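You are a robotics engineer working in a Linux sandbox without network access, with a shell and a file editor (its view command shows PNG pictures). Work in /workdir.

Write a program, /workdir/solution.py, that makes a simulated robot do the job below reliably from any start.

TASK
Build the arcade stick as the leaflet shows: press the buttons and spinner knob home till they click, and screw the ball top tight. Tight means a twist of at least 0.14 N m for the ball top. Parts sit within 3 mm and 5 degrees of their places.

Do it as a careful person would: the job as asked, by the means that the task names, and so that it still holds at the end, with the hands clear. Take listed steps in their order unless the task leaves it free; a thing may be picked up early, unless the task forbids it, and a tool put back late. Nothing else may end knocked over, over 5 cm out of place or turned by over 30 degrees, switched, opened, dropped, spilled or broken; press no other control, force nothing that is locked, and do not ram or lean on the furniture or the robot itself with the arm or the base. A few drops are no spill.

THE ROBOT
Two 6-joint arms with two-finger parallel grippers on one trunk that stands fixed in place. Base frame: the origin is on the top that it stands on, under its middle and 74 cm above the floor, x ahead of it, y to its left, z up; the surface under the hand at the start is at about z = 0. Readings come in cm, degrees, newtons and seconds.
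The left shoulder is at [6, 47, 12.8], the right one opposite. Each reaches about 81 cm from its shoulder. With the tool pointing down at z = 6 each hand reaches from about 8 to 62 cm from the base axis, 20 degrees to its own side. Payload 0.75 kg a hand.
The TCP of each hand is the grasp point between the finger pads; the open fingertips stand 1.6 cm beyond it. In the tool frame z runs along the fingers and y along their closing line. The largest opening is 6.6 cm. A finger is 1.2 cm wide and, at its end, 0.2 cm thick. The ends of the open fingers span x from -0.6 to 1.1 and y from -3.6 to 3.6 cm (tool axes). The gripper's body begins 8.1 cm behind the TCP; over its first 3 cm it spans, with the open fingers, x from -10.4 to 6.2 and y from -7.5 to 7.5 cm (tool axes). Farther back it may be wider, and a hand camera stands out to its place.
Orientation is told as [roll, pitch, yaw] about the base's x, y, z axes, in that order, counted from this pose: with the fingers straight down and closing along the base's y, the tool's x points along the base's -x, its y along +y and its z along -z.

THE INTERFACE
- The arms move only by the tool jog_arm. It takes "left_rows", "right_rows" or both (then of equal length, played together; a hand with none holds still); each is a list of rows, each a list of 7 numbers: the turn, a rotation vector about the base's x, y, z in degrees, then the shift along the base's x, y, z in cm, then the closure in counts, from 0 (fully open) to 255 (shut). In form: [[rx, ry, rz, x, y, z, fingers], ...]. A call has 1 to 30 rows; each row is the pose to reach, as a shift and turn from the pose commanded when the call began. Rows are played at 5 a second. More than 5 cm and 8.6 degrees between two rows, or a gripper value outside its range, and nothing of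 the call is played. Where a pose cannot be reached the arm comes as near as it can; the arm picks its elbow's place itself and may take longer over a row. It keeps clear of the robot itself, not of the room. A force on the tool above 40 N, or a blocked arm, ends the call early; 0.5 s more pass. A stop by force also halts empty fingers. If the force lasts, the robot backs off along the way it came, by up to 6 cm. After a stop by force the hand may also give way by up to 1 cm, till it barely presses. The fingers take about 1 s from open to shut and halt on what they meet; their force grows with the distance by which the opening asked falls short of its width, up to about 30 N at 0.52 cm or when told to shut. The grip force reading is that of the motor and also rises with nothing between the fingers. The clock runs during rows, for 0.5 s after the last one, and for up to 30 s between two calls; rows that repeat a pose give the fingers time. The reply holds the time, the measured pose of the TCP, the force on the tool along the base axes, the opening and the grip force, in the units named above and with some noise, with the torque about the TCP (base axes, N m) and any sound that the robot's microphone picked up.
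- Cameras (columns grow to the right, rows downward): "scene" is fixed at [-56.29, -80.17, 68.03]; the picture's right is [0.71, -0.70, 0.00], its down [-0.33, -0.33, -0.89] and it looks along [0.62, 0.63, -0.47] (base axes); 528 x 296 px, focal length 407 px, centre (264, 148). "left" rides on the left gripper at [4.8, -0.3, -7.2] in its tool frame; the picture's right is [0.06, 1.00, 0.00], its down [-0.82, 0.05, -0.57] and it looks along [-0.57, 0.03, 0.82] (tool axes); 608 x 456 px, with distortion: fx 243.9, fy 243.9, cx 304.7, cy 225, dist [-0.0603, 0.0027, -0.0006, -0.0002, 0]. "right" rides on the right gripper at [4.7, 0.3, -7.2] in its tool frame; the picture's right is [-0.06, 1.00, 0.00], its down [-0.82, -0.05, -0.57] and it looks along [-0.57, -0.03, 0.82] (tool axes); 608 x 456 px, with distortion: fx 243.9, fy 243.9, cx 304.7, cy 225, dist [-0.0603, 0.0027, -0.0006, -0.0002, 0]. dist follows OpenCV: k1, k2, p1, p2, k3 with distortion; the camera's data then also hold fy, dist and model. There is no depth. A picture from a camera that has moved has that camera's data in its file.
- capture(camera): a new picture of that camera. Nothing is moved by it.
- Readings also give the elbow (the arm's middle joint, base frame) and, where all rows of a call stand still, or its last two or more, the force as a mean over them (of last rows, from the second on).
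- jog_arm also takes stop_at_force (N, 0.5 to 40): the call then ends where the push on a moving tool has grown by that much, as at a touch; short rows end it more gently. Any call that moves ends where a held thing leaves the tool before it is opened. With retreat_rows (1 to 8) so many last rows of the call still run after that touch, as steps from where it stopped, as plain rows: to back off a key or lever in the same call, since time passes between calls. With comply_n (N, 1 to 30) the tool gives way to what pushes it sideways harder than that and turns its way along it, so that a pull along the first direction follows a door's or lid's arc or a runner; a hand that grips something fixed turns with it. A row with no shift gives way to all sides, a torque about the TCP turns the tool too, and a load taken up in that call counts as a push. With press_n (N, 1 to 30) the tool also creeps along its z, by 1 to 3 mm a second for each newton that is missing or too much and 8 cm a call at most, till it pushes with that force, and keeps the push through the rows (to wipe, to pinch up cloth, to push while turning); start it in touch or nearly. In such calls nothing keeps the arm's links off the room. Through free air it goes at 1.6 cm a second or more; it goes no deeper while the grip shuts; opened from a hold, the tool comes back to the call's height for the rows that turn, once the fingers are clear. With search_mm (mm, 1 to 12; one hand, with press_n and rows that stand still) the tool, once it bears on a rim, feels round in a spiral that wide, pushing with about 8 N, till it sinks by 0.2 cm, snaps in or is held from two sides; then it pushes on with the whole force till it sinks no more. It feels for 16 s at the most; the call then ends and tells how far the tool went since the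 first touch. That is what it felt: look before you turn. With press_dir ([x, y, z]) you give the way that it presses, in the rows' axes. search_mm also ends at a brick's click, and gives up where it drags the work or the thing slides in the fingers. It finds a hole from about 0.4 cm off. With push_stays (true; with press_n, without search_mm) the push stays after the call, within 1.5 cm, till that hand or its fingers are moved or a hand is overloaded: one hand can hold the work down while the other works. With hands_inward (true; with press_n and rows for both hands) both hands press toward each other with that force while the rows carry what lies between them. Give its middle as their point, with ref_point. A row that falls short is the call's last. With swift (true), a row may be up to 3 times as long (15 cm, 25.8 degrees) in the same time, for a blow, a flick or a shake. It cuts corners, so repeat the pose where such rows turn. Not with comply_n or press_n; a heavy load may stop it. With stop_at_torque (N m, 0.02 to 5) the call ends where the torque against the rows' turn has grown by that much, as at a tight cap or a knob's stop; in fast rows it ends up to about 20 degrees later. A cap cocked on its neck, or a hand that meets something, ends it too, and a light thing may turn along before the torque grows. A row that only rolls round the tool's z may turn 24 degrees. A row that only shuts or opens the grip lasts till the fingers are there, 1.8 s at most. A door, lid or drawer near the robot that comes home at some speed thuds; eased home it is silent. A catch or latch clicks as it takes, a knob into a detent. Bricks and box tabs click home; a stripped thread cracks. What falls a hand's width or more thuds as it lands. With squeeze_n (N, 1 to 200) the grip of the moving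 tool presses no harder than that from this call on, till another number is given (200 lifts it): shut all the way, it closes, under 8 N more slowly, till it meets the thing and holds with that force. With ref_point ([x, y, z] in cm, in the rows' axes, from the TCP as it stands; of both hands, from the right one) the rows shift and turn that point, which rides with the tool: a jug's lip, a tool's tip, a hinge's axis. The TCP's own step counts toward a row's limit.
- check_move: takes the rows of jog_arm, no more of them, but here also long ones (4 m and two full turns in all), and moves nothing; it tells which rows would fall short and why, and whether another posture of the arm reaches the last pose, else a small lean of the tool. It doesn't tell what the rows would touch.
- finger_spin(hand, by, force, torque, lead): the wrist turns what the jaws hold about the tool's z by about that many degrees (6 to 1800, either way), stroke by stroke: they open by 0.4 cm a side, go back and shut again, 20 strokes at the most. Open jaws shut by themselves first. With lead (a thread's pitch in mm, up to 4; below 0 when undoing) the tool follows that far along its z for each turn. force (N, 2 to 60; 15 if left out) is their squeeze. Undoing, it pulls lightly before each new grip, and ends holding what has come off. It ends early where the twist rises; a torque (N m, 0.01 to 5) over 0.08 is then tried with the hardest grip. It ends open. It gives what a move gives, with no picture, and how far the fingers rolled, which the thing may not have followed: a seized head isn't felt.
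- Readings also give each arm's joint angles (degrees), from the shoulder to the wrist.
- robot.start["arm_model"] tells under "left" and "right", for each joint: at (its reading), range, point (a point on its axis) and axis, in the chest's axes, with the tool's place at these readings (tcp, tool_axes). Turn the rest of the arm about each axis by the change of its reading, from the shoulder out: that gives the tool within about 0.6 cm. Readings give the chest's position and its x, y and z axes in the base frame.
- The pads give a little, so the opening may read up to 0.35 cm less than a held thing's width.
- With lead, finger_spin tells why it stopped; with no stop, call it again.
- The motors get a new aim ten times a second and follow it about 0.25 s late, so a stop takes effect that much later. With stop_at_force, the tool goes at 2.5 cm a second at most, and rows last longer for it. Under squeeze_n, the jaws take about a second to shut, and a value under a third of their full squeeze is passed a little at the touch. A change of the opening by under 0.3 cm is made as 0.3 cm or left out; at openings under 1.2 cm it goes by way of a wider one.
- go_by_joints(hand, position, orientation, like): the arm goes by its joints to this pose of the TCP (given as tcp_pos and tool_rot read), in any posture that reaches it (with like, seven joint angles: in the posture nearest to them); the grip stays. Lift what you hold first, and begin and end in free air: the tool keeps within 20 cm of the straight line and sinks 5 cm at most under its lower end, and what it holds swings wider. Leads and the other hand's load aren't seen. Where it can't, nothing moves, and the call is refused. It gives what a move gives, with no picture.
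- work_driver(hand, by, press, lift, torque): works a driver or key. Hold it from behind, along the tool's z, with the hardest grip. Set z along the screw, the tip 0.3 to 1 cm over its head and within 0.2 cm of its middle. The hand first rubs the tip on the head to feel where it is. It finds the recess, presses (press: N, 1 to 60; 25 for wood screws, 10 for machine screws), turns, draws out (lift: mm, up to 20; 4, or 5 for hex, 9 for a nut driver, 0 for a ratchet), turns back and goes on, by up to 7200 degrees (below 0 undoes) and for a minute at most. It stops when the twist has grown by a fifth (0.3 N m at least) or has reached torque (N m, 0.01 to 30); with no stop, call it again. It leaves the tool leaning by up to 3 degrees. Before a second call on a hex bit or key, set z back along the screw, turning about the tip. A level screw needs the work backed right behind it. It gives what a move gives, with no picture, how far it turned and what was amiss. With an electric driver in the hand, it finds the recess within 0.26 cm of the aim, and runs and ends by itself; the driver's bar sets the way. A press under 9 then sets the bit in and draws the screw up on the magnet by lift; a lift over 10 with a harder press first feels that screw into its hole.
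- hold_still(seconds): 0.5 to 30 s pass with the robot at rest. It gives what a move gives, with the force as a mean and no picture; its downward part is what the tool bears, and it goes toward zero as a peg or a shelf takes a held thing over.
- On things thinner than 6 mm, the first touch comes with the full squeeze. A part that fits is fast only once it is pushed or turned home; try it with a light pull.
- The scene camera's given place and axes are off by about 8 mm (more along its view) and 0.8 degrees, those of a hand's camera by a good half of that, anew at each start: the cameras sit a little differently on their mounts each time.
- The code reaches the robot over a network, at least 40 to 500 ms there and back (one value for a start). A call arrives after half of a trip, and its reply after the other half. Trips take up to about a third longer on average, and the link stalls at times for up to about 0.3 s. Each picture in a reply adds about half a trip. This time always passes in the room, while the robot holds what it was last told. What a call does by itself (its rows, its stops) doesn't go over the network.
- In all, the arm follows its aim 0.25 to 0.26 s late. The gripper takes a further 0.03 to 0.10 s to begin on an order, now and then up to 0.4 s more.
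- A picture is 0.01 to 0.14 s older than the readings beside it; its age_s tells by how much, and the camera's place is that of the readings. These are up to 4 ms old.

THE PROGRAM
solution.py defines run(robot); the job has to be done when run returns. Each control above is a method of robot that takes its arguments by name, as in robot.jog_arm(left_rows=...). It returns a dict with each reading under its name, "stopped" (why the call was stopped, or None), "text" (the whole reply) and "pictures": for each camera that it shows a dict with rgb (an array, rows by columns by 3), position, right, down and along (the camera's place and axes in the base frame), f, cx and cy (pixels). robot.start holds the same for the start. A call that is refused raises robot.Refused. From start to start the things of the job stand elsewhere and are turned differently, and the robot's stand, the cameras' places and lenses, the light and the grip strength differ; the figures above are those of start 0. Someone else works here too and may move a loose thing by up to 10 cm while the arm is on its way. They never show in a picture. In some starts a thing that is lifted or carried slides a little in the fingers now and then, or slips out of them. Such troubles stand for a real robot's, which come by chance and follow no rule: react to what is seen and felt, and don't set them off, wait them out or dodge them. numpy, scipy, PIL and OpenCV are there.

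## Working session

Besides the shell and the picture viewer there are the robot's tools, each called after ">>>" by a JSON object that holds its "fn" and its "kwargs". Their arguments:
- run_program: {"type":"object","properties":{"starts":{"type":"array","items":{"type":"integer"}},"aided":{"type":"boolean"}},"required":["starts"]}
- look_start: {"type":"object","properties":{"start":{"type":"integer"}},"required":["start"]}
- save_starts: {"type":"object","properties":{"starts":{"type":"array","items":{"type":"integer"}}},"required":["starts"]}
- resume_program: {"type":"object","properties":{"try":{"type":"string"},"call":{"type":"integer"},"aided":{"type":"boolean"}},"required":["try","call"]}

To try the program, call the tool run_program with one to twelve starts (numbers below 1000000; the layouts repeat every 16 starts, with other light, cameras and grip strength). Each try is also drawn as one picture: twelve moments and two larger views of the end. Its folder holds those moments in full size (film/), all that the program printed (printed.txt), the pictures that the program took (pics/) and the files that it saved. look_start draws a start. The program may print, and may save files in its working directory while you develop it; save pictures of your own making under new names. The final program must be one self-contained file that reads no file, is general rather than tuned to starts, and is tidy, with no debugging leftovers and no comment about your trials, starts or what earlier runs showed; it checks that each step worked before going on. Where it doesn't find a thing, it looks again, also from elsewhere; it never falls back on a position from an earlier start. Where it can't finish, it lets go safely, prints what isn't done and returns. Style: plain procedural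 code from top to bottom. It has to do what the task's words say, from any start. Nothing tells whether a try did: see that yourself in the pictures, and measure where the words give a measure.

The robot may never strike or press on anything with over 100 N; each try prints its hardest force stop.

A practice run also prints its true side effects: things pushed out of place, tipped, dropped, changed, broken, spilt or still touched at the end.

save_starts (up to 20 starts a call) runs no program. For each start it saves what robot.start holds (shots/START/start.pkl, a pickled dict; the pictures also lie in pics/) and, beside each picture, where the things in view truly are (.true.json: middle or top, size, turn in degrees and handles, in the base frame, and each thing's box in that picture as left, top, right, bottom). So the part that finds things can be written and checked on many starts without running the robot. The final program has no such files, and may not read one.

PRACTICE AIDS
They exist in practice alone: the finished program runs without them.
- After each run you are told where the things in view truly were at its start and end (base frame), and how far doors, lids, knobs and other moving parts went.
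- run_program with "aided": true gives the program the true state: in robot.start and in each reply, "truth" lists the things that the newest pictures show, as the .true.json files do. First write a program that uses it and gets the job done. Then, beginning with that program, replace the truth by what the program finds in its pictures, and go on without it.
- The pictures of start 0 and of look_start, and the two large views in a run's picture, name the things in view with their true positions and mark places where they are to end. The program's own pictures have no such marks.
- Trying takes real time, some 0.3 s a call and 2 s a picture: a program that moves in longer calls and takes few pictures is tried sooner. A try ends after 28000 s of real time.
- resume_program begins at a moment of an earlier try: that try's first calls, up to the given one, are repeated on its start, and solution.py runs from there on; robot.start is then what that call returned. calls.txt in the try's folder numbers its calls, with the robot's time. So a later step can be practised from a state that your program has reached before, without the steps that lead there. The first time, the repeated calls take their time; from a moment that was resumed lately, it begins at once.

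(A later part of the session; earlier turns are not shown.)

```bash
cd /workdir/dev; cat src/00_head.py src/01_parts.py src/10_geometry.py src/20_vision.py
```

```text
"""Builds the arcade stick as its leaflet shows. Lengths are in cm, angles in radians."""
import re

import cv2
import numpy as np
from scipy import ndimage
from scipy.spatial.transform import Rotation

HANDS = ('left', 'right')
UP = np.array([0.0, 0.0, 1.0])
DOWN = np.diag([-1.0, 1.0, -1.0])
DEG = np.pi / 180

# The filter's state holds for each arm: joint offsets (6), sag (3), a shift (3), the camera mount's error (6)
# and an error that belongs to the present posture (6); then the case's x, y and yaw.
SLOT = {'left': slice(0, 24), 'right': slice(24, 48), 'case': slice(48, 51)}
ARM_SD = ([1 * DEG] * 3 + [3 * DEG] * 3 + [0.5 * DEG] * 3 + [0.2, 0.2, 0.4] + [0.35 * DEG] * 3 + [0.6] * 3
          + [0.08 * DEG] * 3 + [0.04] * 3)
STIFFNESS = np.array([43, 265, 227, 10, 37, 10.0])

PANEL_Z = 5.5
COLUMNS = (-0.8, 2.8, 6.5, 10.2)
HOLES = {**{('near', k): (u, v) for k, (u, v) in enumerate(zip(COLUMNS, (-3.7, -2.3, -2.3, -2.9)))},
         **{('far', k): (u, v) for k, (u, v) in enumerate(zip(COLUMNS, (0.2, 1.6, 1.6, 1.0)))},
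         **{('back', k): (u, 7.0) for k, u in enumerate(COLUMNS)}}
STICK, SPINNER = (-9.8, -1.2), (-10.5, 6.6)

# The leaflet's steps in their order: the part, its colour and its place.
STEPS = (('large', 'red', ('far', 0)), ('large', 'yellow', ('far', 1)),
         ('large', 'green', ('near', 0)), ('large', 'blue', ('near', 1)),
         ('large', 'blue', ('far', 2)), ('large', 'green', ('far', 3)),
         ('large', 'yellow', ('near', 2)), ('large', 'red', ('near', 3)),
         ('small', 'white', ('back', 0)), ('small', 'orange', ('back', 1)),
         ('small', 'orange', ('back', 2)), ('small', 'white', ('back', 3)),
         ('knob', 'grey', 'knob'), ('sleeve', 'red', 'sleeve'), ('washer', 'red', 'washer'), ('ball', 'red', 'ball'))
# Where the left hand looks round from, mirrored for the right: bearing, radius, height, roll and tilt.
SURVEY = ((25, 18, 27, 0, 0), (20, 33, 29, 0, 10), (-15, 42, 29, 0, 10), (-40, 30, 29, 0, 55), (-45, 46, 29, 0, 15),
          (-60, 44, 29, 70, 0), (-65, 44, 29, -70, 0), (-95, 30, 27, 0, 0), (-65, 20, 27, 0, 0), (-25, 26, 27, 0, 0))

S = {}


STRIPES = ((-6.755, 3.52, (1, 0, 0.4)), (-7.775, 2.05, (1, 0.7, -0.2)), (-8.778, 0.61, (-0.3, 1, 0.8)))
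LETTER_EDGES = (((5.52, -8.6), (5.52, -6.9), (-1, 0), 6), ((13.32, -8.6), (13.32, -6.9), (1, 0), 6),
                ((5.7, -6.715), (6.1, -6.715), (0, 1), 3), ((6.95, -8.87), (7.4, -8.87), (0, -1), 3))
FINGER_EDGES = (((1.31, 1.13, -0.57), (0.92, 0.25, 1.43), (1, 1, 0), 14),
                ((0.64, 0.0, 1.59), (0.15, 0.0, 1.6), (0, -1, 1), 6),
                ((-0.18, 0.02, 1.37), (-1.63, 0.42, -2.54), (-1, -1, 0), 14))
FINGER_SHADOW = (((-0.1, 0, 1.6), (0.9, 0, 1.6), (0.9, 0.2, 1.6), (1.65, 1.9, -2.3), (2.2, 1.6, -3.4), (2.3, 5.5, -3.6),
                  (0, 9, -6.5), (-3.4, 0.7, -7)),)


# Each part is a body of revolution: convex pieces, each a list of (radius, height over the part's foot).
SHAPES = {
    'large': (((1.42, 0), (1.46, 0.1), (1.45, 1.6)), ((1.665, 1.62), (1.665, 1.72), (1.55, 1.96)),
              ((1.25, 2.0), (1.25, 2.25), (1.06, 2.38), (0.5, 2.5))),
    'small': (((1.12, 0), (1.17, 0.1), (1.15, 1.6)), ((1.365, 1.62), (1.365, 1.75), (1.25, 1.96)),
              ((0.96, 2.0), (0.96, 2.25), (0.78, 2.39), (0.4, 2.5))),
    'knob': (((1.54, 0), (1.62, 0.1), (1.62, 1.62), (1.49, 1.8)),),
    'sleeve': (((0.64, 0), (0.64, 2.55)),),
    'washer': (((1.88, 0), (1.87, 0.19)),),
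    'ball': (tuple((1.75 * np.sin(a), 1.55 - 1.75 * np.cos(a)) for a in np.linspace(0.483, 3.05, 19)),)}
SHAPES.update({kind + ' top': SHAPES[kind][1:] for kind in ('large', 'small')})
COLOURS = {'red': (1, 0.2, 0.18), 'orange': (1, 0.5, 0.1), 'yellow': (1, 0.8, 0.12), 'green': (0.2, 1, 0.35),
           'blue': (0.2, 0.42, 1), 'white': (1, 1, 1), 'grey': (1, 1, 1)}


HUES = {'red': (0, 7.5), 'orange': (22, 6), 'yellow': (45, 5), 'green': (131, 14), 'blue': (218, 12)}
FACE_RIMS = {'small': ((1.14, 0.05), (1.35, 1.72)), 'knob': ((1.57, 0.03), (1.52, 1.78))}
# The leans, in degrees, at which a fallen part comes to rest.
FALLS = {'large': (83, 148, 180), 'small': (83, 143, 180), 'knob': (90, 180), 'sleeve': (90,)}
PEG_Z = 2.0
CLOSE = 12
TIGHT = 0.25
FALLEN = 30 * DEG

# How a part is held: the height on its axis that the pads take, how far beyond the TCP that lies,
# and the opening to take it, to let it go and as it reads while it is held.
GRIPS = {'large': dict(height=1.75, depth=1.15, take=4.8, leave=3.9, width=3.15),
         'small': dict(height=1.75, depth=1.15, take=4.2, leave=3.3, width=2.55),
         'knob': dict(height=1.1, depth=1.1, take=4.8, leave=3.9, width=3.08),
         'sleeve': dict(height=1.7, depth=1.1, take=3.0, leave=2.2, width=1.22),
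         'washer': dict(height=0.1, depth=1.0, take=5.4, leave=4.6, width=3.65),
         'ball': dict(height=1.55, depth=0.75, take=5.0, leave=4.4, width=3.3)}

# Heights of a part's foot over the panel: where it meets its seat, where it has entered,
# where the fingers let it go and where it is home.
SEATS = {'large': dict(mouth=0, entered=-0.6, free=-1.15, home=-1.62),
         'small': dict(mouth=0, entered=-0.6, free=-1.15, home=-1.62),
         'knob': dict(mouth=1.5, entered=1.3, free=0.9, home=0.4),
         'sleeve': dict(mouth=3.6, entered=3.1, free=0.7, home=0.1),
         'washer': dict(mouth=2.65, entered=2.25, free=0.7, home=0.1),
         'ball': dict(mouth=3.6, entered=3.35, free=3.0, home=2.75)}

LEAFLET_LEAN = 60 * DEG
# The leaflet's print in rough: a shade and the corners of its patch, to the right of the middle and up the page.
LEAFLET_PRINT = ((0.2, (-16, 4.2, -14, 9.1, -4.2, 6.5, -6.2, 1.7)), (0.2, (4.7, 1.7, 15.5, 1.7, 15.5, 8.3, 4.7, 8.3)),
                 (0.2, (-19.7, 21.3, -17.8, 25, -10.6, 23, -12, 19.3)), (0.6, (-19.5, 28, 0.4, 28, 0.4, 30, -19.5, 30)),
                 (0.55, (-10, 18.8, 19.6, 18.8, 19.6, 24.5, -10, 24.5)), (0.7, (-18, 10.5, 20, 10.5, 20, 15, -18, 15)))
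# ---------------------------------------------------------------- geometry

def unit(v):
    v = np.asarray(v, float)
    return v / (np.linalg.norm(v, axis=-1, keepdims=True) + 1e-12)


def norm(v):
    return float(np.linalg.norm(v))


def wrap(angle):
    return (angle + np.pi) % (2 * np.pi) - np.pi


def turn(rotvec):
    return cv2.Rodrigues(np.asarray(rotvec, float))[0]


def rotvec(R):
    return Rotation.from_matrix(R).as_rotvec()


def spin(angle):
    return turn([0, 0, angle])


def swing(a, b):
    """The least rotation that takes direction a to direction b."""
    a, b = unit(a), unit(b)
    axis = np.cross(a, b)
    if norm(axis) < 1e-9 and a @ b < 0:
        return turn(np.pi * unit(np.cross(a, [0.6, 0.8, 0.01])))
    return turn(unit(axis) * np.arctan2(norm(axis), a @ b))


def angle_between(a, b):
    return float(np.arccos(np.clip(unit(a) @ unit(b), -1, 1)))


def frame(R=None, p=(0, 0, 0)):
    T = np.eye(4)
    if R is not None:
        T[:3, :3] = R
    T[:3, 3] = p
    return T


def inverse(T):
    return frame(T[:3, :3].T, -T[:3, :3].T @ T[:3, 3])


def apply(T, points):
    return np.asarray(points, float) @ T[:3, :3].T + T[:3, 3]


def offset(x):
    return frame(turn(x[:3]), x[3:])


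def offset_of(T):
    return np.r_[rotvec(T[:3, :3]), T[:3, 3]]


def spread_in(T, doubts):
    """The covariance of the pose T, whose errors are independent turns and shifts in the frame that T is given in."""
    back = T[:3, :3].T
    A = np.block([[back, np.zeros((3, 3))], [back @ np.cross(np.eye(3), T[:3, 3]).T, back]])
    return A @ np.diag(np.square(doubts)) @ A.T


def shifted(T, step):
    return frame(T[:3, :3], T[:3, 3] + np.asarray(step, float))


def raised(T, height):
    return shifted(T, [0, 0, height])


def ring(radius, z, count):
    a = np.arange(count) * 2 * np.pi / count
    return np.c_[radius * np.cos(a), radius * np.sin(a), np.full(count, float(z))]


# ---------------------------------------------------------------- arm model

def joint_axes(hand, T):
    """Axes of the six joints and points on them, for the tool pose T."""
    shoulder = S['shoulder'][hand]
    upper, fore, palm = S['links']
    wrist = T[:3, 3] - palm * T[:3, 2]
    reach = wrist - shoulder
    span = min(norm(reach), upper + fore - 1e-3)
    side = unit(np.cross(UP, reach))
    lift = np.arccos(np.clip((upper ** 2 + span ** 2 - fore ** 2) / (2 * upper * span), -1, 1))
    elbow = shoulder + upper * turn(-side * lift) @ unit(reach)
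    forearm = unit(wrist - elbow)
    axes = np.array([UP, side, side, forearm, unit(np.cross(forearm, T[:3, 2])), T[:3, 2]])
    return axes, np.array([shoulder, shoulder, elbow, wrist, wrist, wrist])


def true_of(hand, read, x=None):
    """Where the tool truly is when its pose reads as `read`."""
    x = (S['x'] if x is None else x)[SLOT[hand]]
    axes, points = joint_axes(hand, read)
    errors = x[:6].copy()
    for k, joint in enumerate((1, 2, 4)):
        lever = np.cross(read[:3, 3] - points[joint], -UP) @ axes[joint]
        errors[joint] += x[6 + k] * lever / 50
    T = read
    for axis, point, error in zip(axes[::-1], points[::-1], errors[::-1]):
        R = turn(axis * error)
        T = frame(R, point - R @ point) @ T
    return shifted(T, x[9:12]) @ offset(x[18:24])


def read_of(hand, T):
    """The reading at which the tool truly is at T."""
    read = T
    for _ in range(4):
        got = true_of(hand, read)
        read = frame(T[:3, :3] @ got[:3, :3].T @ read[:3, :3], read[:3, 3] + T[:3, 3] - got[:3, 3])
    return read


def mount(hand, x=None):
    """The hand camera's pose in the tool frame."""
    x = (S['x'] if x is None else x)[SLOT[hand]]
    nominal = S['mount'][hand]
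    return frame(turn(x[12:15]) @ nominal[:3, :3], nominal[:3, 3] + x[15:18])


def case_pose(x=None):
    """The middle of the panel's face: x to the player's right, y away from the player."""
    x = (S['x'] if x is None else x)[SLOT['case']]
    return frame(spin(x[2]), [x[0], x[1], PANEL_Z])


def seat_pose(place, height):
    """The pose of a part that stands on the axis of its place, with its foot so high over the panel."""
    return case_pose() @ frame(None, [*HOLES.get(place, SPINNER if place == 'knob' else STICK), height])


def read_pose(hand):
    reply = S['reply']
    R = Rotation.from_euler('xyz', reply[hand + '_tool_rot'], degrees=True).as_matrix() @ DOWN
    return frame(R, reply[hand + '_tcp_pos'])


def tool_pose(hand):
    return true_of(hand, read_pose(hand))


def picture_pose(picture):
    u, _, vt = np.linalg.svd(np.array([picture['right'], picture['down'], picture['along']]).T)
    return frame(u @ vt, picture['position'])


def set_up(robot):
    S.clear()
    S.update(robot=robot, reply=robot.start, x=np.zeros(51), P=np.diag(np.square(ARM_SD * 2 + [0, 0, 0])),
             shoulder={}, mount={}, last_seen={}, grip={}, held={}, fitted={}, parts=[],
             leaflet=None, board=None, heard='', busy='right', dropped=set(), doubts=0, failed=[])
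    S['ball axis'] = UP
    S['table colour'] = {hand: np.full(3, 140.0) for hand in HANDS}
    for hand in HANDS:
        model = robot.start['arm_model'][hand]
        points = np.array(model['point'])
        S['shoulder'][hand] = points[1] + robot.start['chest position']
        S['links'] = norm(points[3] - points[1]), norm(points[5] - points[3]), norm(model['tcp'] - points[5])
        S['mount'][hand] = inverse(read_pose(hand)) @ picture_pose(robot.start['pictures'][hand])
        S['last_seen'][hand] = read_pose(hand)
        S['grip'][hand] = 0
        S['held'][hand] = None


# ---------------------------------------------------------------- self-calibration (a Kalman filter)

def slopes(predict, x):
    """How the pose given by predict(x) changes with each element of x."""
    back = inverse(predict(x))
    H = np.zeros((6, len(x)))
    for k in np.flatnonzero(np.diag(S['P']) > 0):
        D = back @ predict(x + 1e-5 * (np.arange(len(x)) == k))
        H[:, k] = np.r_[D[2, 1], D[0, 2], D[1, 0], D[:3, 3]] / 1e-5
    return H


def pose_spread(predict):
    H = slopes(predict, S['x'])
    return H @ S['P'] @ H.T + np.diag(np.square([3e-4] * 3 + [0.01] * 3))


def learn(predict, seen, before, after):
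    """Takes in that a pose, expected with covariance `before`, was seen with covariance `after`."""
    x = S['x']
    for _ in range(3):
        H = slopes(predict, x)
        spread = H @ S['P'] @ H.T + np.diag(np.square([3e-4] * 3 + [0.01] * 3))
        gain = S['P'] @ H.T @ np.linalg.inv(spread)
        x = S['x'] + gain @ (offset_of(inverse(predict(x)) @ seen) + H @ (x - S['x']))
    information = np.linalg.inv(after) - np.linalg.inv(before)
    P = S['P'] - gain @ (spread - np.linalg.inv(np.linalg.inv(spread) + information)) @ gain.T
    S['x'], S['P'] = x, (P + P.T) / 2


def forget_local_error(hand, read):
    """The part of the error that belongs to one posture fades as the hand moves on."""
    step = offset_of(inverse(S['last_seen'][hand]) @ read)
    keep = 0.9 * np.exp(-norm(step[3:]) / 15 - norm(step[:3]))
    S['last_seen'][hand] = read
    local = np.arange(51)[SLOT[hand]][18:]
    S['x'][local] *= keep
    S['P'][local] *= keep
    S['P'][:, local] *= keep
    S['P'][local, local] += (1 - keep ** 2) * np.square(ARM_SD[18:])


def doubt_case(shift, angle):
    where = np.arange(51)[SLOT['case']]
    S['P'][where, where] += np.square([shift, shift, angle])




def place_case(where):
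    S['x'][SLOT['case']] = where
    S['P'][SLOT['case']] = S['P'][:, SLOT['case']] = 0
    doubt_case(3, 0.1)
# ---------------------------------------------------------------- pictures

def project(view, points):
    """Pixels of points given in the camera's frame."""
    z = np.maximum(points[..., 2], 0.5)
    x, y = points[..., 0] / z, points[..., 1] / z
    k1, k2, p1, p2, k3 = view['dist']
    r2 = np.minimum(x * x + y * y, 5.0)
    gain = 1 + r2 * (k1 + r2 * (k2 + r2 * k3))
    return np.stack([view['f'] * (x * gain + 2 * p1 * x * y + p2 * (r2 + 2 * x * x)) + view['cx'],
                     view['fy'] * (y * gain + p1 * (r2 + 2 * y * y) + 2 * p2 * x * y) + view['cy']], -1)


def sight(view, pixels):
    """Directions of pixels in the camera's frame."""
    pixels = np.asarray(pixels, float)
    ray = np.concatenate([(pixels - [view['cx'], view['cy']]) / view['f'], np.ones_like(pixels[..., :1])], -1)
    for _ in range(12):
        ray[..., :2] += (pixels - project(view, ray)) / view['f']
    return unit(ray)


def camera_pose(view, x=None):
    return true_of(view['hand'], view['read'], x) @ mount(view['hand'], x)


def pixels_of(view, points):
    return project(view, apply(inverse(camera_pose(view)), points))


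def on_level(view, pixels, z):
    """Where the sight lines of pixels meet the height z."""
    camera = camera_pose(view)
    ray = sight(view, pixels) @ camera[:3, :3].T
    return camera[:3, 3] + ray * ((z - camera[2, 3]) / np.minimum(ray[..., 2], -1e-3))[..., None]


def sample(image, pixels, border=cv2.BORDER_REPLICATE):
    """The image's values at an array of pixels of any shape."""
    flat = pixels.reshape(-1, 2).astype(np.float32)
    grid = np.zeros((len(flat) // 1000 + 1, 1000, 2), np.float32)
    grid.reshape(-1, 2)[:len(flat)] = flat
    values = cv2.remap(image, grid, None, cv2.INTER_LINEAR, borderMode=border)
    return values.reshape(-1, *image.shape[2:])[:len(flat)].reshape(pixels.shape[:-1] + image.shape[2:])


def is_set(mask, pixels):
    return sample(mask, pixels, cv2.BORDER_CONSTANT) > 127


def paint(mask, pixels, value):
    hull = cv2.convexHull(np.clip(np.round(pixels), -3000, 3000).astype(np.int32).reshape(-1, 2))
    cv2.fillConvexPoly(mask, hull, value)


def shrunk(mask, pixels):
    return cv2.erode(mask, cv2.getStructuringElement(cv2.MORPH_ELLIPSE, (2 * pixels + 1,) * 2))


def finger_free(view):
    """The part of the picture that the fingers leave free."""
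    mask = np.full(view['image'].shape[:2], 255, np.uint8)
    to_camera = inverse(mount(view['hand']))
    for side in (-1, 1):
        for piece in FINGER_SHADOW:
            corners = (np.array(piece) + [0, view['opening'] / 2, 0]) * [1, side, 1]
            steps = np.linspace(0, 1, 6)[:, None, None]
            border = (corners * (1 - steps) + np.roll(corners, 1, 0) * steps).transpose(1, 0, 2)[:, ::-1]
            pixels = project(view, apply(to_camera, border.reshape(-1, 3)))
            cv2.fillPoly(mask, [np.round(pixels).astype(np.int32)], 0)
    mask[-25:] = 0
    return mask


def make_view(hand, picture):
    view = dict(picture, hand=hand, opening=S['reply'][hand + '_opening'], time=S['reply']['time_s'])
    view['read'] = picture_pose(picture) @ inverse(S['mount'][hand])
    view['image'] = cv2.GaussianBlur(picture['rgb'].astype(np.float32), (0, 0), 0.7)
    view['free'] = finger_free(view)
    forget_local_error(hand, view['read'])
    return view


# ---------------------------------------------------------------- fitting a model's edges to a picture

def find_edges(view, pixels, normals, tints, reach, either):
    """Along each normal, the offset and the strength of the clearest step of colour.

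    tints holds the direction in which the colour should step; where `either` is set, its sign is free.
    """
    steps = np.arange(-reach - 1.5, reach + 1.51, 0.5)
    along = normals[:, ::-1] * [1, -1]
    line = pixels[:, None] + steps[:, None] * normals[:, None]
    profile = sum(sample(view['image'], line + k * along[:, None]) for k in (-1.5, -0.5, 0.5, 1.5)) / 4
    level = np.einsum('nsc,nc->ns', profile, tints)
    rise, steps = level[:, 4:] - level[:, :-4], steps[2:-2]
    rise = np.where(either[:, None], np.abs(rise), rise)
    peaks = (rise[:, 1:-1] >= rise[:, :-2]) & (rise[:, 1:-1] > rise[:, 2:])
    k = np.argmax(peaks * rise[:, 1:-1] * np.exp(-0.5 * (steps[1:-1] / reach) ** 2), 1) + 1
    rows = np.arange(len(k))
    a, b, c = rise[rows, k - 1], rise[rows, k], rise[rows, k + 1]
    return steps[k] + 0.25 * np.clip((a - c) / np.minimum(a - 2 * b + c, -1e-6), -2, 2), b * peaks[rows, k - 1]


def outward_tint(colour):
    """The direction in which the picture's colour steps at the edge of a part."""
    rgb = np.array(COLOURS[colour], float)
    return -unit(rgb - rgb.mean() * (colour in HUES))


def pixel_slopes(view, T, points, normals):
    """How far each point moves along its normal in the picture, for small changes of the pose T."""
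    base = project(view, apply(T, points))
    moved = [project(view, apply(T @ offset(1e-4 * d), points)) for d in np.eye(6)]
    return np.stack([np.sum((m - base) * normals, 1) / 1e-4 for m in moved], 1)


def fit_edges(view, T, spread, edges_at, reaches, guess=None):
    """Refines the pose T of a model in the camera's frame; `spread` is T's covariance.

    edges_at(T) gives the visible edges: points, normals in the picture, tints and free signs.
    Returns the pose, its covariance, how many edge points were looked for and how many of them agree.
    """
    start, prior = T, np.linalg.inv(spread)
    T = T if guess is None else guess
    for reach in reaches:
        points, normals, tints, either = edges_at(T)
        if len(points) < 8:
            return start, spread, 0, 0
        pixels = project(view, apply(T, points))
        shift, strength = find_edges(view, pixels, normals, tints, reach, either)
        found = pixels + shift[:, None] * normals
        trust = np.clip((strength - 1.5) / 8, 0, 1) ** 2
        scale = max(reach / 5, 0.45)
        J = pixel_slopes(view, T, points, normals)
        for _ in range(6):
            miss = np.sum((project(view, apply(T, points)) - found) * normals, 1)
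            weight = trust / (1 + (miss / scale) ** 2) ** 1.5 / (2 * scale) ** 2
            information = J.T @ (J * weight[:, None]) + prior
            pull = J.T @ (weight * miss) + prior @ offset_of(inverse(start) @ T)
            T = T @ offset(-np.linalg.solve(information, pull))
    near = np.abs(miss) < np.maximum(0.9, 0.045 * view['f'] / apply(T, points)[:, 2])
    return T, np.linalg.inv(information), len(points), int(np.sum(near & (strength > 2.5)))


def picture_normals(view, T, points, outward, along):
    """Unit normals in the picture of edges that run `along` and have their outside towards `outward`."""
    pixels = project(view, apply(T, points))
    tangent = unit(project(view, apply(T, points + 0.02 * along)) - pixels)
    normals = tangent[:, ::-1] * [1, -1]
    side = np.sum(normals * (project(view, apply(T, points + 0.02 * outward)) - pixels), 1)
    return pixels, normals * np.where(side < 0, -1, 1)[:, None]


def reaches_for(view, T, spread, points, normals):
    """Ever narrower search ranges, beginning as wide as the pose's doubt asks."""
    J = pixel_slopes(view, T, points, normals)
    doubt = np.sqrt(np.percentile(np.einsum('ni,ij,nj->n', J, spread, J), 80))
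    return [r for r in (30, 22, 15, 10) if r < 3.5 * doubt] + [6, 4, 3]


# ---------------------------------------------------------------- the fingers in the picture

def finger_edges(view, T):
    points, along, outward = [], [], []
    for side in (-1, 1):
        for a, b, out, count in FINGER_EDGES:
            a, b = ((np.array(p) + [0, view['opening'] / 2, 0]) * [1, side, 1] for p in (a, b))
            points += list(np.linspace(a, b, count))
            along += [unit(b - a)] * count
            outward += [np.array(out) * [1, side, 1]] * count
    _, normals = picture_normals(view, T, np.array(points), np.array(outward), np.array(along))
    return np.array(points), normals, np.tile(unit([1, 1, 1]), (len(points), 1)), np.zeros(len(points), bool)


def see_fingers(view):
    """Learns where the camera sits on the hand from the fingers' outline."""
    def predict(x):
        return inverse(mount(view['hand'], x))
    T, spread = predict(S['x']), pose_spread(predict)
    reaches = reaches_for(view, T, spread, *finger_edges(view, T)[:2])
    seen, after, asked, agree = fit_edges(view, T, spread, lambda T: finger_edges(view, T), reaches)
    if agree < 0.85 * asked:
        return False
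    learn(predict, seen, spread, after)
    view['free'] = finger_free(view)
    return True


# ---------------------------------------------------------------- the case in the picture

def panel_marks():
    """Edges on the panel's face: point, outward direction, colour step, and how squarely it must face the eye."""
    marks = []

    def line(a, b, outward, tint, count, outline=False):
        marks.extend([*p, 0, *outward, 0, *unit(tint), -np.inf, 0 if outline else np.inf]
                     for p in np.linspace(a, b, count))

    for place, (u, v) in HOLES.items():
        rims = [(1.16 if place[0] == 'back' else 1.47, 0, unit([0.8, 0.9, 1.3]), -0.15, np.inf)]
        if place in S['fitted']:
            part = S['fitted'][place]
            radius, tint = SHAPES[part['kind']][1][0][0], outward_tint(part['colour'])
            rims = [(radius - 0.01, 0.21, tint, -0.7, 0.3), (radius - 0.03, 0.05, tint, 0.3, part['colour'] in HUES)]
        for radius, z, tint, least, most in rims:
            marks.extend([u + p[0], v + p[1], z, *unit(p), *tint, least, most] for p in ring(radius, 0, 20))
    for v, end, colour in STRIPES:
        for side in (-1, 1):
            line((-13.5, v + 0.343 * side), (end - 0.5, v + 0.343 * side), (0, side), -np.array(colour), 20)
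        line((end, v - 0.15), (end, v + 0.15), (1, 0), -np.array(colour), 4)
        if v > -8:
            line((-14.51, v - 0.15), (-14.51, v + 0.15), (-1, 0), -np.array(colour), 4)
    for side in (-1, 1):
        line((-14, 9.99 * side), (14, 9.99 * side), (0, side), (1, 1, 1), 26, outline=True)
        line((15.06 * side, -9), (15.06 * side, 9), (side, 0), (1, 0, -0.8), 14)
        line((16.19 * side, -9), (16.19 * side, 9), (side, 0), (0.3, 1, 1.3), 18, outline=True)
    for a, b, outward, count in LETTER_EDGES:
        line(a, b, outward, (-1, -1, -1), count)
    return np.array(marks)


def case_edges(view, T, marks, free):
    points, outward = marks[:, :3], marks[:, 3:6]
    pixels, normals = picture_normals(view, T, points, outward, np.cross(UP, outward))
    eye = inverse(T)[:3, 3]
    facing = np.sum((eye - points) * outward, 1) / eye[2]
    ok = (apply(T, points)[:, 2] > 3) & is_set(free, pixels) & (facing > marks[:, 9]) & (facing < marks[:, 10])
    return points[ok], normals[ok], marks[ok, 6:9], np.zeros(ok.sum(), bool)


def see_case(view):
    """Learns the case's place and the arm's errors from its edges. Tells whether they agree; None if few are in view."""
    def predict(x):
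        return inverse(camera_pose(view, x)) @ case_pose(x)
    marks, free = panel_marks(), shrunk(view['free'], 5)
    free[:4] = free[:, :4] = free[:, -4:] = 0
    for place, part in S['fitted'].items():
        piece = SHAPES[part['kind']][-1]
        home = seat_pose(place, SEATS[part['kind']]['home'])
        blank_out(view, free, apply(home, np.vstack([ring(radius, z, 16) for radius, z in piece])))
    T, spread = predict(S['x']), pose_spread(predict)
    points, normals = case_edges(view, T, marks, free)[:2]
    if len(points) < 40:
        return None
    reaches = reaches_for(view, T, spread, points, normals)
    seen, after, asked, agree = fit_edges(view, T, spread, lambda T: case_edges(view, T, marks, free), reaches)
    view['agree'] = asked, agree
    if asked < 25 or agree < 0.7 * asked:
        return False
    learn(predict, seen, spread, after)
    return True


def find_case(view):
    """Searches a picture for the panel's three stripes. Returns how well they match, and the case's x, y and yaw."""
    scale = 3.0
    grid = np.stack(np.meshgrid(np.arange(-5, 65, 1 / scale), np.arange(-45, 45, 1 / scale), indexing='ij'), -1)
    pixels = pixels_of(view, np.concatenate([grid, np.full_like(grid[..., :1], PANEL_Z)], -1))
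    top = sample(view['image'], pixels)
    tint = (top - top.mean(-1, keepdims=True)) / (top.mean(-1, keepdims=True) + 15)
    tint *= is_set(view['free'], pixels)[..., None]
    layers = [np.clip(tint @ unit(colour - np.mean(colour)), 0, 0.4).astype(np.float32) for _, _, colour in STRIPES]
    cells = np.stack(np.meshgrid(*[np.arange(-11, 11.01, 1 / scale)] * 2, indexing='ij'), -1)
    middle = np.array([-6.0, -7.8])
    best = (0, None)
    for yaw in np.arange(0, 360, 3) * DEG:
        u, v = (cells @ spin(yaw)[:2, :2] + middle).transpose(2, 0, 1)
        match = 1
        for layer, (at, end, _) in zip(layers, STRIPES):
            pattern = ((abs(v - at) < 0.45) & (u > -14.5) & (u < end)).astype(np.float32)
            match = match * np.maximum(cv2.matchTemplate(layer, pattern / pattern.sum(), cv2.TM_CCORR), 0) / 0.4
        i, j = np.unravel_index(match.argmax(), match.shape)
        if match[i, j] ** (1 / 3) > best[0]:
            best = (match[i, j] ** (1 / 3), np.r_[grid[i, j] + 11 - spin(yaw)[:2, :2] @ middle, yaw])
    return best
```

```bash
cd /workdir/dev; cat src/22_outline.py src/24_room.py src/26_detect.py
```

```text
# ---------------------------------------------------------------- a part in the picture

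def hulls_of(view, T, kind, count=48):
    """For each convex piece of a part at T in the camera's frame: its outline's points and their pixels."""
    hulls = []
    for piece in SHAPES[kind]:
        points = np.vstack([ring(radius, z, count) for radius, z in piece])
        pixels = project(view, apply(T, points))
        order = cv2.convexHull(pixels.astype(np.float32), returnPoints=False)[:, 0]
        hulls.append((points[order], pixels[order]))
    return hulls


def outline(view, T, kind):
    """Points all round a part's outline, and the outward normals there in the picture."""
    hulls = hulls_of(view, T, kind)
    outward = [unit((np.roll(pixels, -1, 0) - pixels)[:, ::-1] * [1, -1]) for _, pixels in hulls]
    all_points, all_normals = [], []
    for own, (points, pixels) in enumerate(hulls):
        lengths = np.linalg.norm(np.roll(pixels, -1, 0) - pixels, axis=1) + 1e-9
        ends = np.cumsum(lengths)
        at = np.linspace(0, ends[-1], int(np.clip(ends[-1] / 3, 24, 90)), endpoint=False)
        k = np.searchsorted(ends, at)
        between = points[k] + (np.roll(points, -1, 0) - points)[k] * (1 - (ends[k] - at) / lengths[k])[:, None]
        seen, keep = project(view, apply(T, between)), np.ones(len(at), bool)
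        for other, (_, corners) in enumerate(hulls):
            if other != own:
                keep &= np.einsum('nkc,kc->nk', seen[:, None] - corners, outward[other]).max(1) > 0.3
        all_points.append(between[keep])
        all_normals.append(outward[own][k][keep])
    return np.vstack(all_points), np.vstack(all_normals)


def part_edges(view, T, part, free, close):
    """A part's edges for fit_edges. Once the fit is close, each edge's step of colour is taken from the picture."""
    points, normals = outline(view, T, part['kind'])
    pixels = project(view, apply(T, points))
    ok = is_set(free, pixels)
    points, normals, pixels = points[ok], normals[ok], pixels[ok]
    tints = np.tile(outward_tint(part['colour']), (len(points), 1))
    if close and len(points):
        tints = unit(sample(view['image'], pixels + 2 * normals) - sample(view['image'], pixels - 2 * normals))
    return points, normals, tints, np.full(len(points), part['colour'] not in HUES and not close)


def fit_part(view, T, spread, part, free):
    """Fits a part's outline. Returns its pose in the camera's frame, the covariance, and the share that agrees."""
    points, normals = outline(view, T, part['kind'])
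    reaches = reaches_for(view, T, spread, points, normals)
    rough = fit_edges(view, T, spread, lambda T: part_edges(view, T, part, free, False), reaches)[0]
    T, after, asked, agree = fit_edges(view, T, spread, lambda T: part_edges(view, T, part, free, True), (2.5, 2), rough)
    return T, after, agree / max(asked, 0.5 * len(points))




# ---------------------------------------------------------------- the leaflet and the peg board

def grid_of(xs, ys, z):
    return np.stack(np.broadcast_arrays(xs[:, None], ys[None], float(z)), -1)


def box_points(low, high, count=5):
    return np.stack(np.meshgrid(*np.linspace(low, high, count).T), -1).reshape(-1, 3)


def blank_out(view, mask, points):
    """Clears from a mask what a convex body covers in the picture."""
    points = apply(inverse(camera_pose(view)), points)
    ahead = points[:, 2] > 0.4 * np.hypot(points[:, 0], points[:, 1])
    if ahead.sum() > 2:
        paint(mask, project(view, points[ahead]), 0)


def find_leaflet(views):
    """Matches the leaflet's print on all the leaning planes ahead. Returns the match and the middle of its foot."""
    pattern = np.full((300, 420), 1.0, np.float32)
    for shade, corners in LEAFLET_PRINT:
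        cv2.fillConvexPoly(pattern, np.int32(np.reshape(corners, (-1, 2)) * 10 + [210, 0]), shade)
    pattern = cv2.resize(pattern, (42, 30), interpolation=cv2.INTER_AREA)
    up, across = np.meshgrid(np.arange(30) + 0.5, np.arange(-60, 60) + 0.5, indexing='ij')
    face = np.stack([up * np.cos(LEAFLET_LEAN), -across, up * np.sin(LEAFLET_LEAN)], -1)
    shades = [cv2.GaussianBlur(view['image'].mean(-1), (0, 0), 2) for view in views]
    cameras = [inverse(camera_pose(view)) for view in views]
    best = (0, None)
    for yaw in np.arange(-30, 31, 2.5) * DEG:
        for distance in np.arange(32, 72, 0.7):
            T = frame(spin(yaw), spin(yaw) @ [distance, 0, 0])
            pixels = [project(view, apply(camera @ T, face)) for view, camera in zip(views, cameras)]
            seen = np.array([is_set(view['free'], p) for view, p in zip(views, pixels)])
            strip = np.sum(seen * [sample(shade, p) for shade, p in zip(shades, pixels)], 0) / (seen.sum(0) + 1e-3)
            strip[~seen.any(0)] = strip.mean()
            match = cv2.matchTemplate(strip.astype(np.float32), pattern, cv2.TM_CCOEFF_NORMED)[0]
            if match.max() > best[0]:
                best = (match.max(), T @ frame(None, [0, 39 - match.argmax(), 0]))
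    return best


def table_mask(view):
    """The part of the picture in which the table top may be seen."""
    mask = view['free'].copy()
    blank_out(view, mask, apply(case_pose(), box_points([-16.6, -10.4, -PANEL_Z], [16.6, 10.4, 0.2], 9)))
    if S['leaflet'] is not None:
        corners = box_points([-0.7, -22, 0], [20, 22, 27], 9)
        corners[:, 2] = np.minimum(corners[:, 2], (corners[:, 0] + 0.7) * np.tan(LEAFLET_LEAN))
        blank_out(view, mask, apply(S['leaflet'], corners))
    for x, y, radius, height in posts():
        blank_out(view, mask, np.vstack([ring(radius, z, 16) for z in (0, height)]) + [x, y, 0])
    return mask


def posts():
    """The robot's own feet as upright cylinders: x, y, radius and height."""
    return [(0, 0, 5.3, 9)] + [(*S['shoulder'][hand][:2], 9.5, 5) for hand in HANDS]


def balanced(view):
    """The picture's colours in units of the table's colour."""
    if 'balanced' not in view:
        pixels = pixels_of(view, grid_of(np.arange(-5, 62.0), np.arange(-60, 60.0), 0))
        values = sample(view['image'], pixels[is_set(table_mask(view), pixels)])
        values = values[(values.min(1) > 0.6 * values.max(1)) & (values.min(1) > 40)]
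        if len(values) > 150:
            S['table colour'][view['hand']] = np.median(values, 0)
        view['balanced'] = (view['image'] / S['table colour'][view['hand']]).astype(np.float32)
    return view['balanced']


def find_board(views, washer):
    """The pose of the wooden board, whose middle peg holds the washer."""
    def wood(T):
        points = apply(T, box_points([-9, -2, 1], [9, 2, 1], 8))
        total = 0
        for view in views:
            pixels = pixels_of(view, points)
            red, green, blue = sample(balanced(view), pixels).T
            total += np.sum(is_set(view['free'], pixels) & (blue < 0.72 * red) & (green > 0.65 * red))
        return total
    return max((frame(spin(yaw), washer[:3, 3] * [1, 1, 0]) for yaw in np.arange(0, 180, 4) * DEG), key=wood)


# ---------------------------------------------------------------- finding the loose parts

def middle_of(part):
    return apply(part['pose'], [0, 0, SHAPES[part['kind']][-1][-1][1] / 2])


def resting(kind, middle, axis, level):
    """The pose of a part whose middle is over a point and which touches a level."""
    rim = np.vstack(SHAPES[kind])
    axis = unit(axis)
    foot = np.asarray(middle) - axis * rim[-1, 1] / 2
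    foot[2] = level - np.min(rim[:, 1] * axis[2] - rim[:, 0] * np.hypot(*axis[:2]))
    return frame(swing(UP, axis), foot)


def colour_map(view, colour):
    """How much each pixel looks like a colour, from 0 to 1."""
    if colour not in view:
        hue, saturation, value = cv2.split(cv2.cvtColor(balanced(view), cv2.COLOR_RGB2HSV))
        own, width = HUES[colour]
        view[colour] = (np.clip(saturation / 0.7, 0, 1) * np.clip((value - 0.1) / 0.1, 0, 1)
                        * np.clip(2 - np.abs((hue - own + 180) % 360 - 180) / width, 0, 1))
    return view[colour]


def outline_match(view, part, reach):
    """Slides a part's outline over the picture. Returns how well it matches at best, and the shift in pixels."""
    T = inverse(camera_pose(view)) @ part['pose']
    points, normals = outline(view, T, part['kind'])
    count = len(points)
    if part['colour'] not in HUES:
        rim = ring(*FACE_RIMS[part['kind']][int(inverse(T)[2, 3] > 1)], 40)
        outward = unit(rim * [1, 1, 0])
        points = np.vstack([points, rim])
        normals = np.vstack([normals, picture_normals(view, T, rim, outward, np.cross(UP, outward))[1]])
    shifts = grid_of(*[np.linspace(-reach, reach, 2 * min(int(reach), 9) + 1)] * 2, 0)[..., :2].reshape(-1, 2)
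    pixels = project(view, apply(T, points)) + shifts[:, None]
    gap = normals * max(1.3, reach / 9, 0.11 * view['f'] / T[2, 3])
    if part['colour'] in HUES:
        layer = colour_map(view, part['colour'])
        step = np.clip((sample(layer, pixels - gap) - sample(layer, pixels + gap)) / 0.6, -1, 1)
    else:
        inner, outer, beyond = (np.log(sample(balanced(view)[..., 1], pixels + k * gap) + 0.1) for k in (-1, 1, 3))
        signed = (np.arange(len(points)) >= count) & (part['colour'] == 'white')
        step = np.where(signed, inner - outer, np.abs(inner - outer)) - 0.6 * np.abs(outer - beyond)
        step = np.clip(step / 0.06, -0.3, 1)
    seen = is_set(view['free'], pixels)
    match = np.sum(step * seen, 1) / np.maximum(seen.sum(1), 0.7 * len(points))
    return match.max(), shifts[match.argmax()]


def settle_on(view, part, reach):
    """Moves a guessed part, by up to `reach`, to where its outline matches the picture."""
    middle, camera = middle_of(part), camera_pose(view)
    away = apply(inverse(camera), middle)
    _, shift = outline_match(view, part, reach * view['f'] / away[2])
    pose = shifted(part['pose'], on_level(view, pixels_of(view, middle) + shift, middle[2]) - middle)
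    turns = [0.06, 0.06, 0.25] if lean_of(part) > FALLEN else [0.002] * 3
    shifts = [0.3, 0.3, 0.4] if part['kind'] == 'ball' else [0.2, 0.2, 0.15]
    doubt = spread_in(shifted(pose, -apply(pose, [0, 0, 1])), turns + shifts)
    T, _, share = fit_part(view, inverse(camera) @ pose, doubt, part, view['free'])
    part = dict(part, pose=camera @ T, time=view['time'], scale=view['f'] / norm(away))
    part['match'] = 0.75 * outline_match(view, part, 0)[0] + 0.25 * share - face_misfit(view, part)
    if part['kind'] == 'ball':
        seen = middle_of(part)
        part['match'] -= 0.3 * max(abs(seen[2] - middle[2]) - 0.6, 0)
        part['pose'] = shifted(part['pose'], on_level(view, pixels_of(view, seen), middle[2]) - seen)
    return part


def face_misfit(view, part):
    """How much speaks against a part in what lies inside its outline.

    A washer has a hole; a button has a crease round its plunger and an edge round its foot.
    """
    def on_ring(layer, radius, z):
        return sample(layer, pixels_of(view, apply(part['pose'], ring(radius, z, 24))))
    kind = part['kind']
    if kind == 'washer':
        return 0.5 * np.mean(on_ring(colour_map(view, 'red'), 0.4, 0.2))
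    eye = unit(apply(inverse(part['pose']), camera_pose(view)[:3, 3]) - UP)
    if kind not in ('large', 'small') or -0.3 < eye[2] < 0.5:
        return 0.06
    light, near = balanced(view).max(-1) + 0.01, ring(1, 0, 24) @ eye > 0
    if eye[2] > 0:
        radius = SHAPES[kind][2][0][0]
        wall = np.min([on_ring(light, radius + out, 2.05) for out in (-0.04, 0.04)], 0)
        beside = np.minimum(on_ring(light, radius - 0.25, 2.4), on_ring(light, radius + 0.27, 1.96))
        part['crease'] = np.median((1 - wall / beside)[near])
        evidence = part['crease'] / 0.05
    else:
        radius = SHAPES[kind][0][0][0]
        deep, face, wall = (np.log(on_ring(light, radius + out, z)) for out, z in ((-0.5, 0), (-0.17, 0), (0.1, 0.25)))
        evidence = np.mean((np.abs(face - wall) - 1.5 * np.abs(face - deep))[near]) / 0.05
    return 0.2 * np.clip(1 - evidence, 0, 1) * np.clip(part['scale'] / 13, 0.7 * (part['colour'] == 'white'), 1) ** 2


def identify(view, pixel, colours, level):
    """The part that explains best what the picture shows round a pixel."""
    def guess(kind, colour, axis, under=level):
        part = dict(kind=kind, colour=colour, level=under, pose=resting(kind, [0, 0, 0], axis, under))
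        middle = middle_of(part)
        return dict(part, pose=shifted(part['pose'], on_level(view, pixel, middle[2]) - middle))
    kinds = sorted({(kind, colour) for kind, colour, _ in STEPS if colour in colours})
    guesses = [guess(kind, colour, UP) for kind, colour in kinds]
    if level == 0 and 'red' in colours:
        guesses.append(guess('washer', 'red', UP, PEG_Z))
    reach = 0.6 if colours[0] in HUES else 1.5
    best = max((settle_on(view, part, reach) for part in guesses), key=lambda part: part['match'])
    dropped = [(kind, colour) for kind, colour in kinds if (kind, colour) in S['dropped']]
    if best['match'] > (0.72 if best.get('crease', 0) > 0.12 else 0.86) or (best['scale'] < CLOSE and not dropped):
        return best
    fallen = [guess(kind, colour, axis) for kind, colour in kinds for lean in np.array(FALLS.get(kind, ())) * DEG
              for axis in ring(np.sin(lean), np.cos(lean), 1 if lean > 3 else 16)]
    for part in sorted(fallen, key=lambda part: -outline_match(view, part, reach * best['scale'])[0])[:8]:
        part = settle_on(view, part, reach)
        part['match'] -= 0.03 if (part['kind'], part['colour']) in dropped else 0.22
        best = max(best, part, key=lambda part: part['match'])
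    return best


def seeds(view, mask, level):
    """Pixels at which a part may stand on a level, each with the colours that it may have."""
    camera = camera_pose(view)[:3, 3]
    span = min(1.3 * (camera[2] - level), 40)
    grid = grid_of(*(np.arange(c - span, c + span, 0.25) for c in camera[:2]), level + 1.3)
    pixels = pixels_of(view, grid)
    valid = (is_set(mask, pixels) & (np.linalg.norm((grid - camera)[..., :2], axis=-1) < span)
             & (grid[..., 0] > -12) & (grid[..., 0] < 70) & (np.abs(grid[..., 1]) < 72))
    found, coloured = [], np.zeros(valid.shape, bool)
    for colour in HUES:
        patch = (sample(colour_map(view, colour), pixels) > (0.55 if colour == 'red' else 0.7)) & valid
        coloured |= patch
        patch = ndimage.binary_opening(ndimage.binary_fill_holes(patch), iterations=2 if level else 1)
        labels, count = ndimage.label(patch)
        found += [(pixels[labels == k].mean(0), (colour,)) for k in range(1, count + 1)
                  if 0.5 < np.sum(labels == k) / 16 < 25]
    shade = cv2.GaussianBlur(balanced(view)[..., 1], (0, 0), 0.8)
    bright = (sample(shade, pixels) > (0.6 if level else 0.35)) & (sample(balanced(view), pixels).std(-1) < 0.08)
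    steep = np.hypot(*np.gradient(np.log(shade + 0.05))).astype(np.float32)
    busy = ndimage.binary_opening(bright, iterations=3) if level else np.clip(sample(steep, pixels) / 0.02 - 0.4, 0, 1)
    busy = np.float32(busy * (bright & valid & ~ndimage.binary_dilation(coloured, iterations=4)))
    blob = cv2.GaussianBlur(busy, (0, 0), 4) - cv2.GaussianBlur(busy, (0, 0), 9)
    peaks = (blob == ndimage.maximum_filter(blob, 17)) & (blob > (0.3 if level else 0.13)) & valid
    return found + [(pixel, ('white', 'grey')) for pixel in pixels[peaks]]


def is_likely(view, part):
    """Whether a part shows in full and, if it has no colour to tell it by, stands free on the table."""
    inside = np.vstack([ring(0.9 * r, z, 12) for r, z in np.vstack(SHAPES[part['kind']])])
    pixels = pixels_of(view, apply(part['pose'], inside))
    if is_set(view['free'], pixels).mean() < 0.8 or part['match'] < 0.45:
        return False
    if part['colour'] in HUES:
        return True
    values = sample(balanced(view), pixels)
    plain = (values.min(1) > 0.7 * values.max(1)) & (values.max(1) > 0.25)
    around = sample(balanced(view)[..., 1], pixels_of(view, ring(3.2, -0.5, 32) + middle_of(part)))
    on_table = np.mean(around > 0.6 * max(around.max(), 0.85)) > 0.6 and room_at(middle_of(part)[None], 0, [])[0] > 1.2
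    return plain.mean() > 0.9 and (part['level'] > 0 or on_table or (part['match'] > 0.7 and part['scale'] > CLOSE))


def panel_mask(view):
    """The part of the picture in which a loose part may be seen on the panel."""
    outside = np.full_like(view['free'], 255)
    blank_out(view, outside, apply(case_pose(), box_points([-15.5, -9.7, 1.3], [15.5, 9.7, 1.3], 9)))
    mask = view['free'] & ~outside
    for place, part in S['fitted'].items():
        home = seat_pose(place, SEATS[part['kind']]['home'])
        rims = [ring(radius + 0.25, max(z, PANEL_Z - home[2, 3]), 16) for radius, z in np.vstack(SHAPES[part['kind']])]
        blank_out(view, mask, apply(home, np.vstack(rims)))
    return mask


def apart(a, b):
    return norm((middle_of(a) - middle_of(b))[:2])


def alike(colour, other):
    return colour == other or (colour not in HUES and other not in HUES)


def forget(part):
    S['parts'] = [other for other in S['parts'] if other is not part]


def note_parts(view, levels=(0,)):
    """Brings the list of loose parts up to date with a picture."""
    camera = camera_pose(view)[:3, 3]
    for level in levels:
        mask = panel_mask(view) if level else table_mask(view)
        starts = seeds(view, mask, level)
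        known = [old for old in S['parts'] if (old['level'] == PANEL_Z) == (level == PANEL_Z)]
        for old in known:
            pixel, scale = pixels_of(view, middle_of(old)), view['f'] / norm(middle_of(old) - camera)
            if scale > CLOSE and is_set(mask, pixel[None])[0] and all(norm(pixel - at) > scale for at, _ in starts):
                starts.append((pixel, [colour for colour in COLOURS if alike(colour, old['colour'])]))
        found = [identify(view, pixel, colours, level) for pixel, colours in starts]
        found = sorted((part for part in found if is_likely(view, part)), key=lambda part: part['match'])
        for old in known:
            away = middle_of(old) - camera
            if (norm(away[:2]) < min(-1.1 * away[2], 35)
                    and is_set(mask, pixels_of(view, middle_of(old) + ring(2.2, 0, 12))).all()
                    and not any(apart(old, part) < 2.5 and alike(old['colour'], part['colour']) for part in found)):
                old['votes'] -= 0.2 if norm(away) > view['f'] / CLOSE else 0.6
        for part in found:
            same = [old for old in S['parts'] if apart(old, part) < 2.5 and alike(old['colour'], part['colour'])]
            votes = min(part['match'] - 0.42 + sum(max(old['votes'], 0) for old in same), 1.0)
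            best = part if part['scale'] > CLOSE else max([part] + same, key=lambda p: p['scale'] * (p['match'] - 0.4))
            if part['kind'] == 'ball' and part['scale'] > CLOSE:
                see_hole(view, part)
            for old in same:
                forget(old)
            S['parts'].append(dict(best, votes=votes))
    S['parts'] = [part for part in S['parts'] if part['votes'] > 0]


def see_hole(view, ball):
    """Notes how the ball lies if the picture shows its hole, or that it is not known if the hole ought to show."""
    camera = camera_pose(view)[:3, 3]
    centre = apply(ball['pose'], [0, 0, 1.55])
    across = grid_of(*[np.linspace(-0.9, 0.9, 61)] * 2, 0)
    inside = np.linalg.norm(across, axis=-1) < 0.9
    across[..., 2] = np.sqrt(np.maximum(1 - np.sum(across ** 2, -1), 0))
    directions = across @ swing(UP, camera - centre).T
    pixels = pixels_of(view, centre + 1.55 * directions)
    inside &= is_set(view['free'], pixels)
    red = sample(balanced(view)[..., 0], pixels)
    around = cv2.morphologyEx(red, cv2.MORPH_CLOSE, cv2.getStructuringElement(cv2.MORPH_ELLIPSE, (19, 19)))
    dark = np.where(inside, cv2.GaussianBlur(red, (0, 0), 1.5) / (around + 0.02), 1)
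    ball['dark'] = dark.min()
    if dark.min() < 0.52:
        labels = ndimage.label(dark < (dark.min() + 1) / 2)[0]
        S['ball axis'] = -unit(directions[labels == labels.flat[dark.argmin()]].mean(0))
    elif S['ball axis'] is not None and angle_between(S['ball axis'], centre - camera) < 35 * DEG:
        S['ball axis'] = None


def taken_as(part, kind):
    """A seen part as one of a kind. A ball that lies in an unknown way is taken to lie on its side."""
    if kind == part['kind'] != 'ball':
        return part
    axis = UP if kind != 'ball' else S['ball axis']
    if axis is None:
        axis = spin(len(S['failed'])) @ [1, 0, 0]
    level = part['level'] if kind == 'washer' or part['level'] != PEG_Z else 0
    return dict(part, kind=kind, level=level, pose=resting(kind, middle_of(part), axis, level))
```

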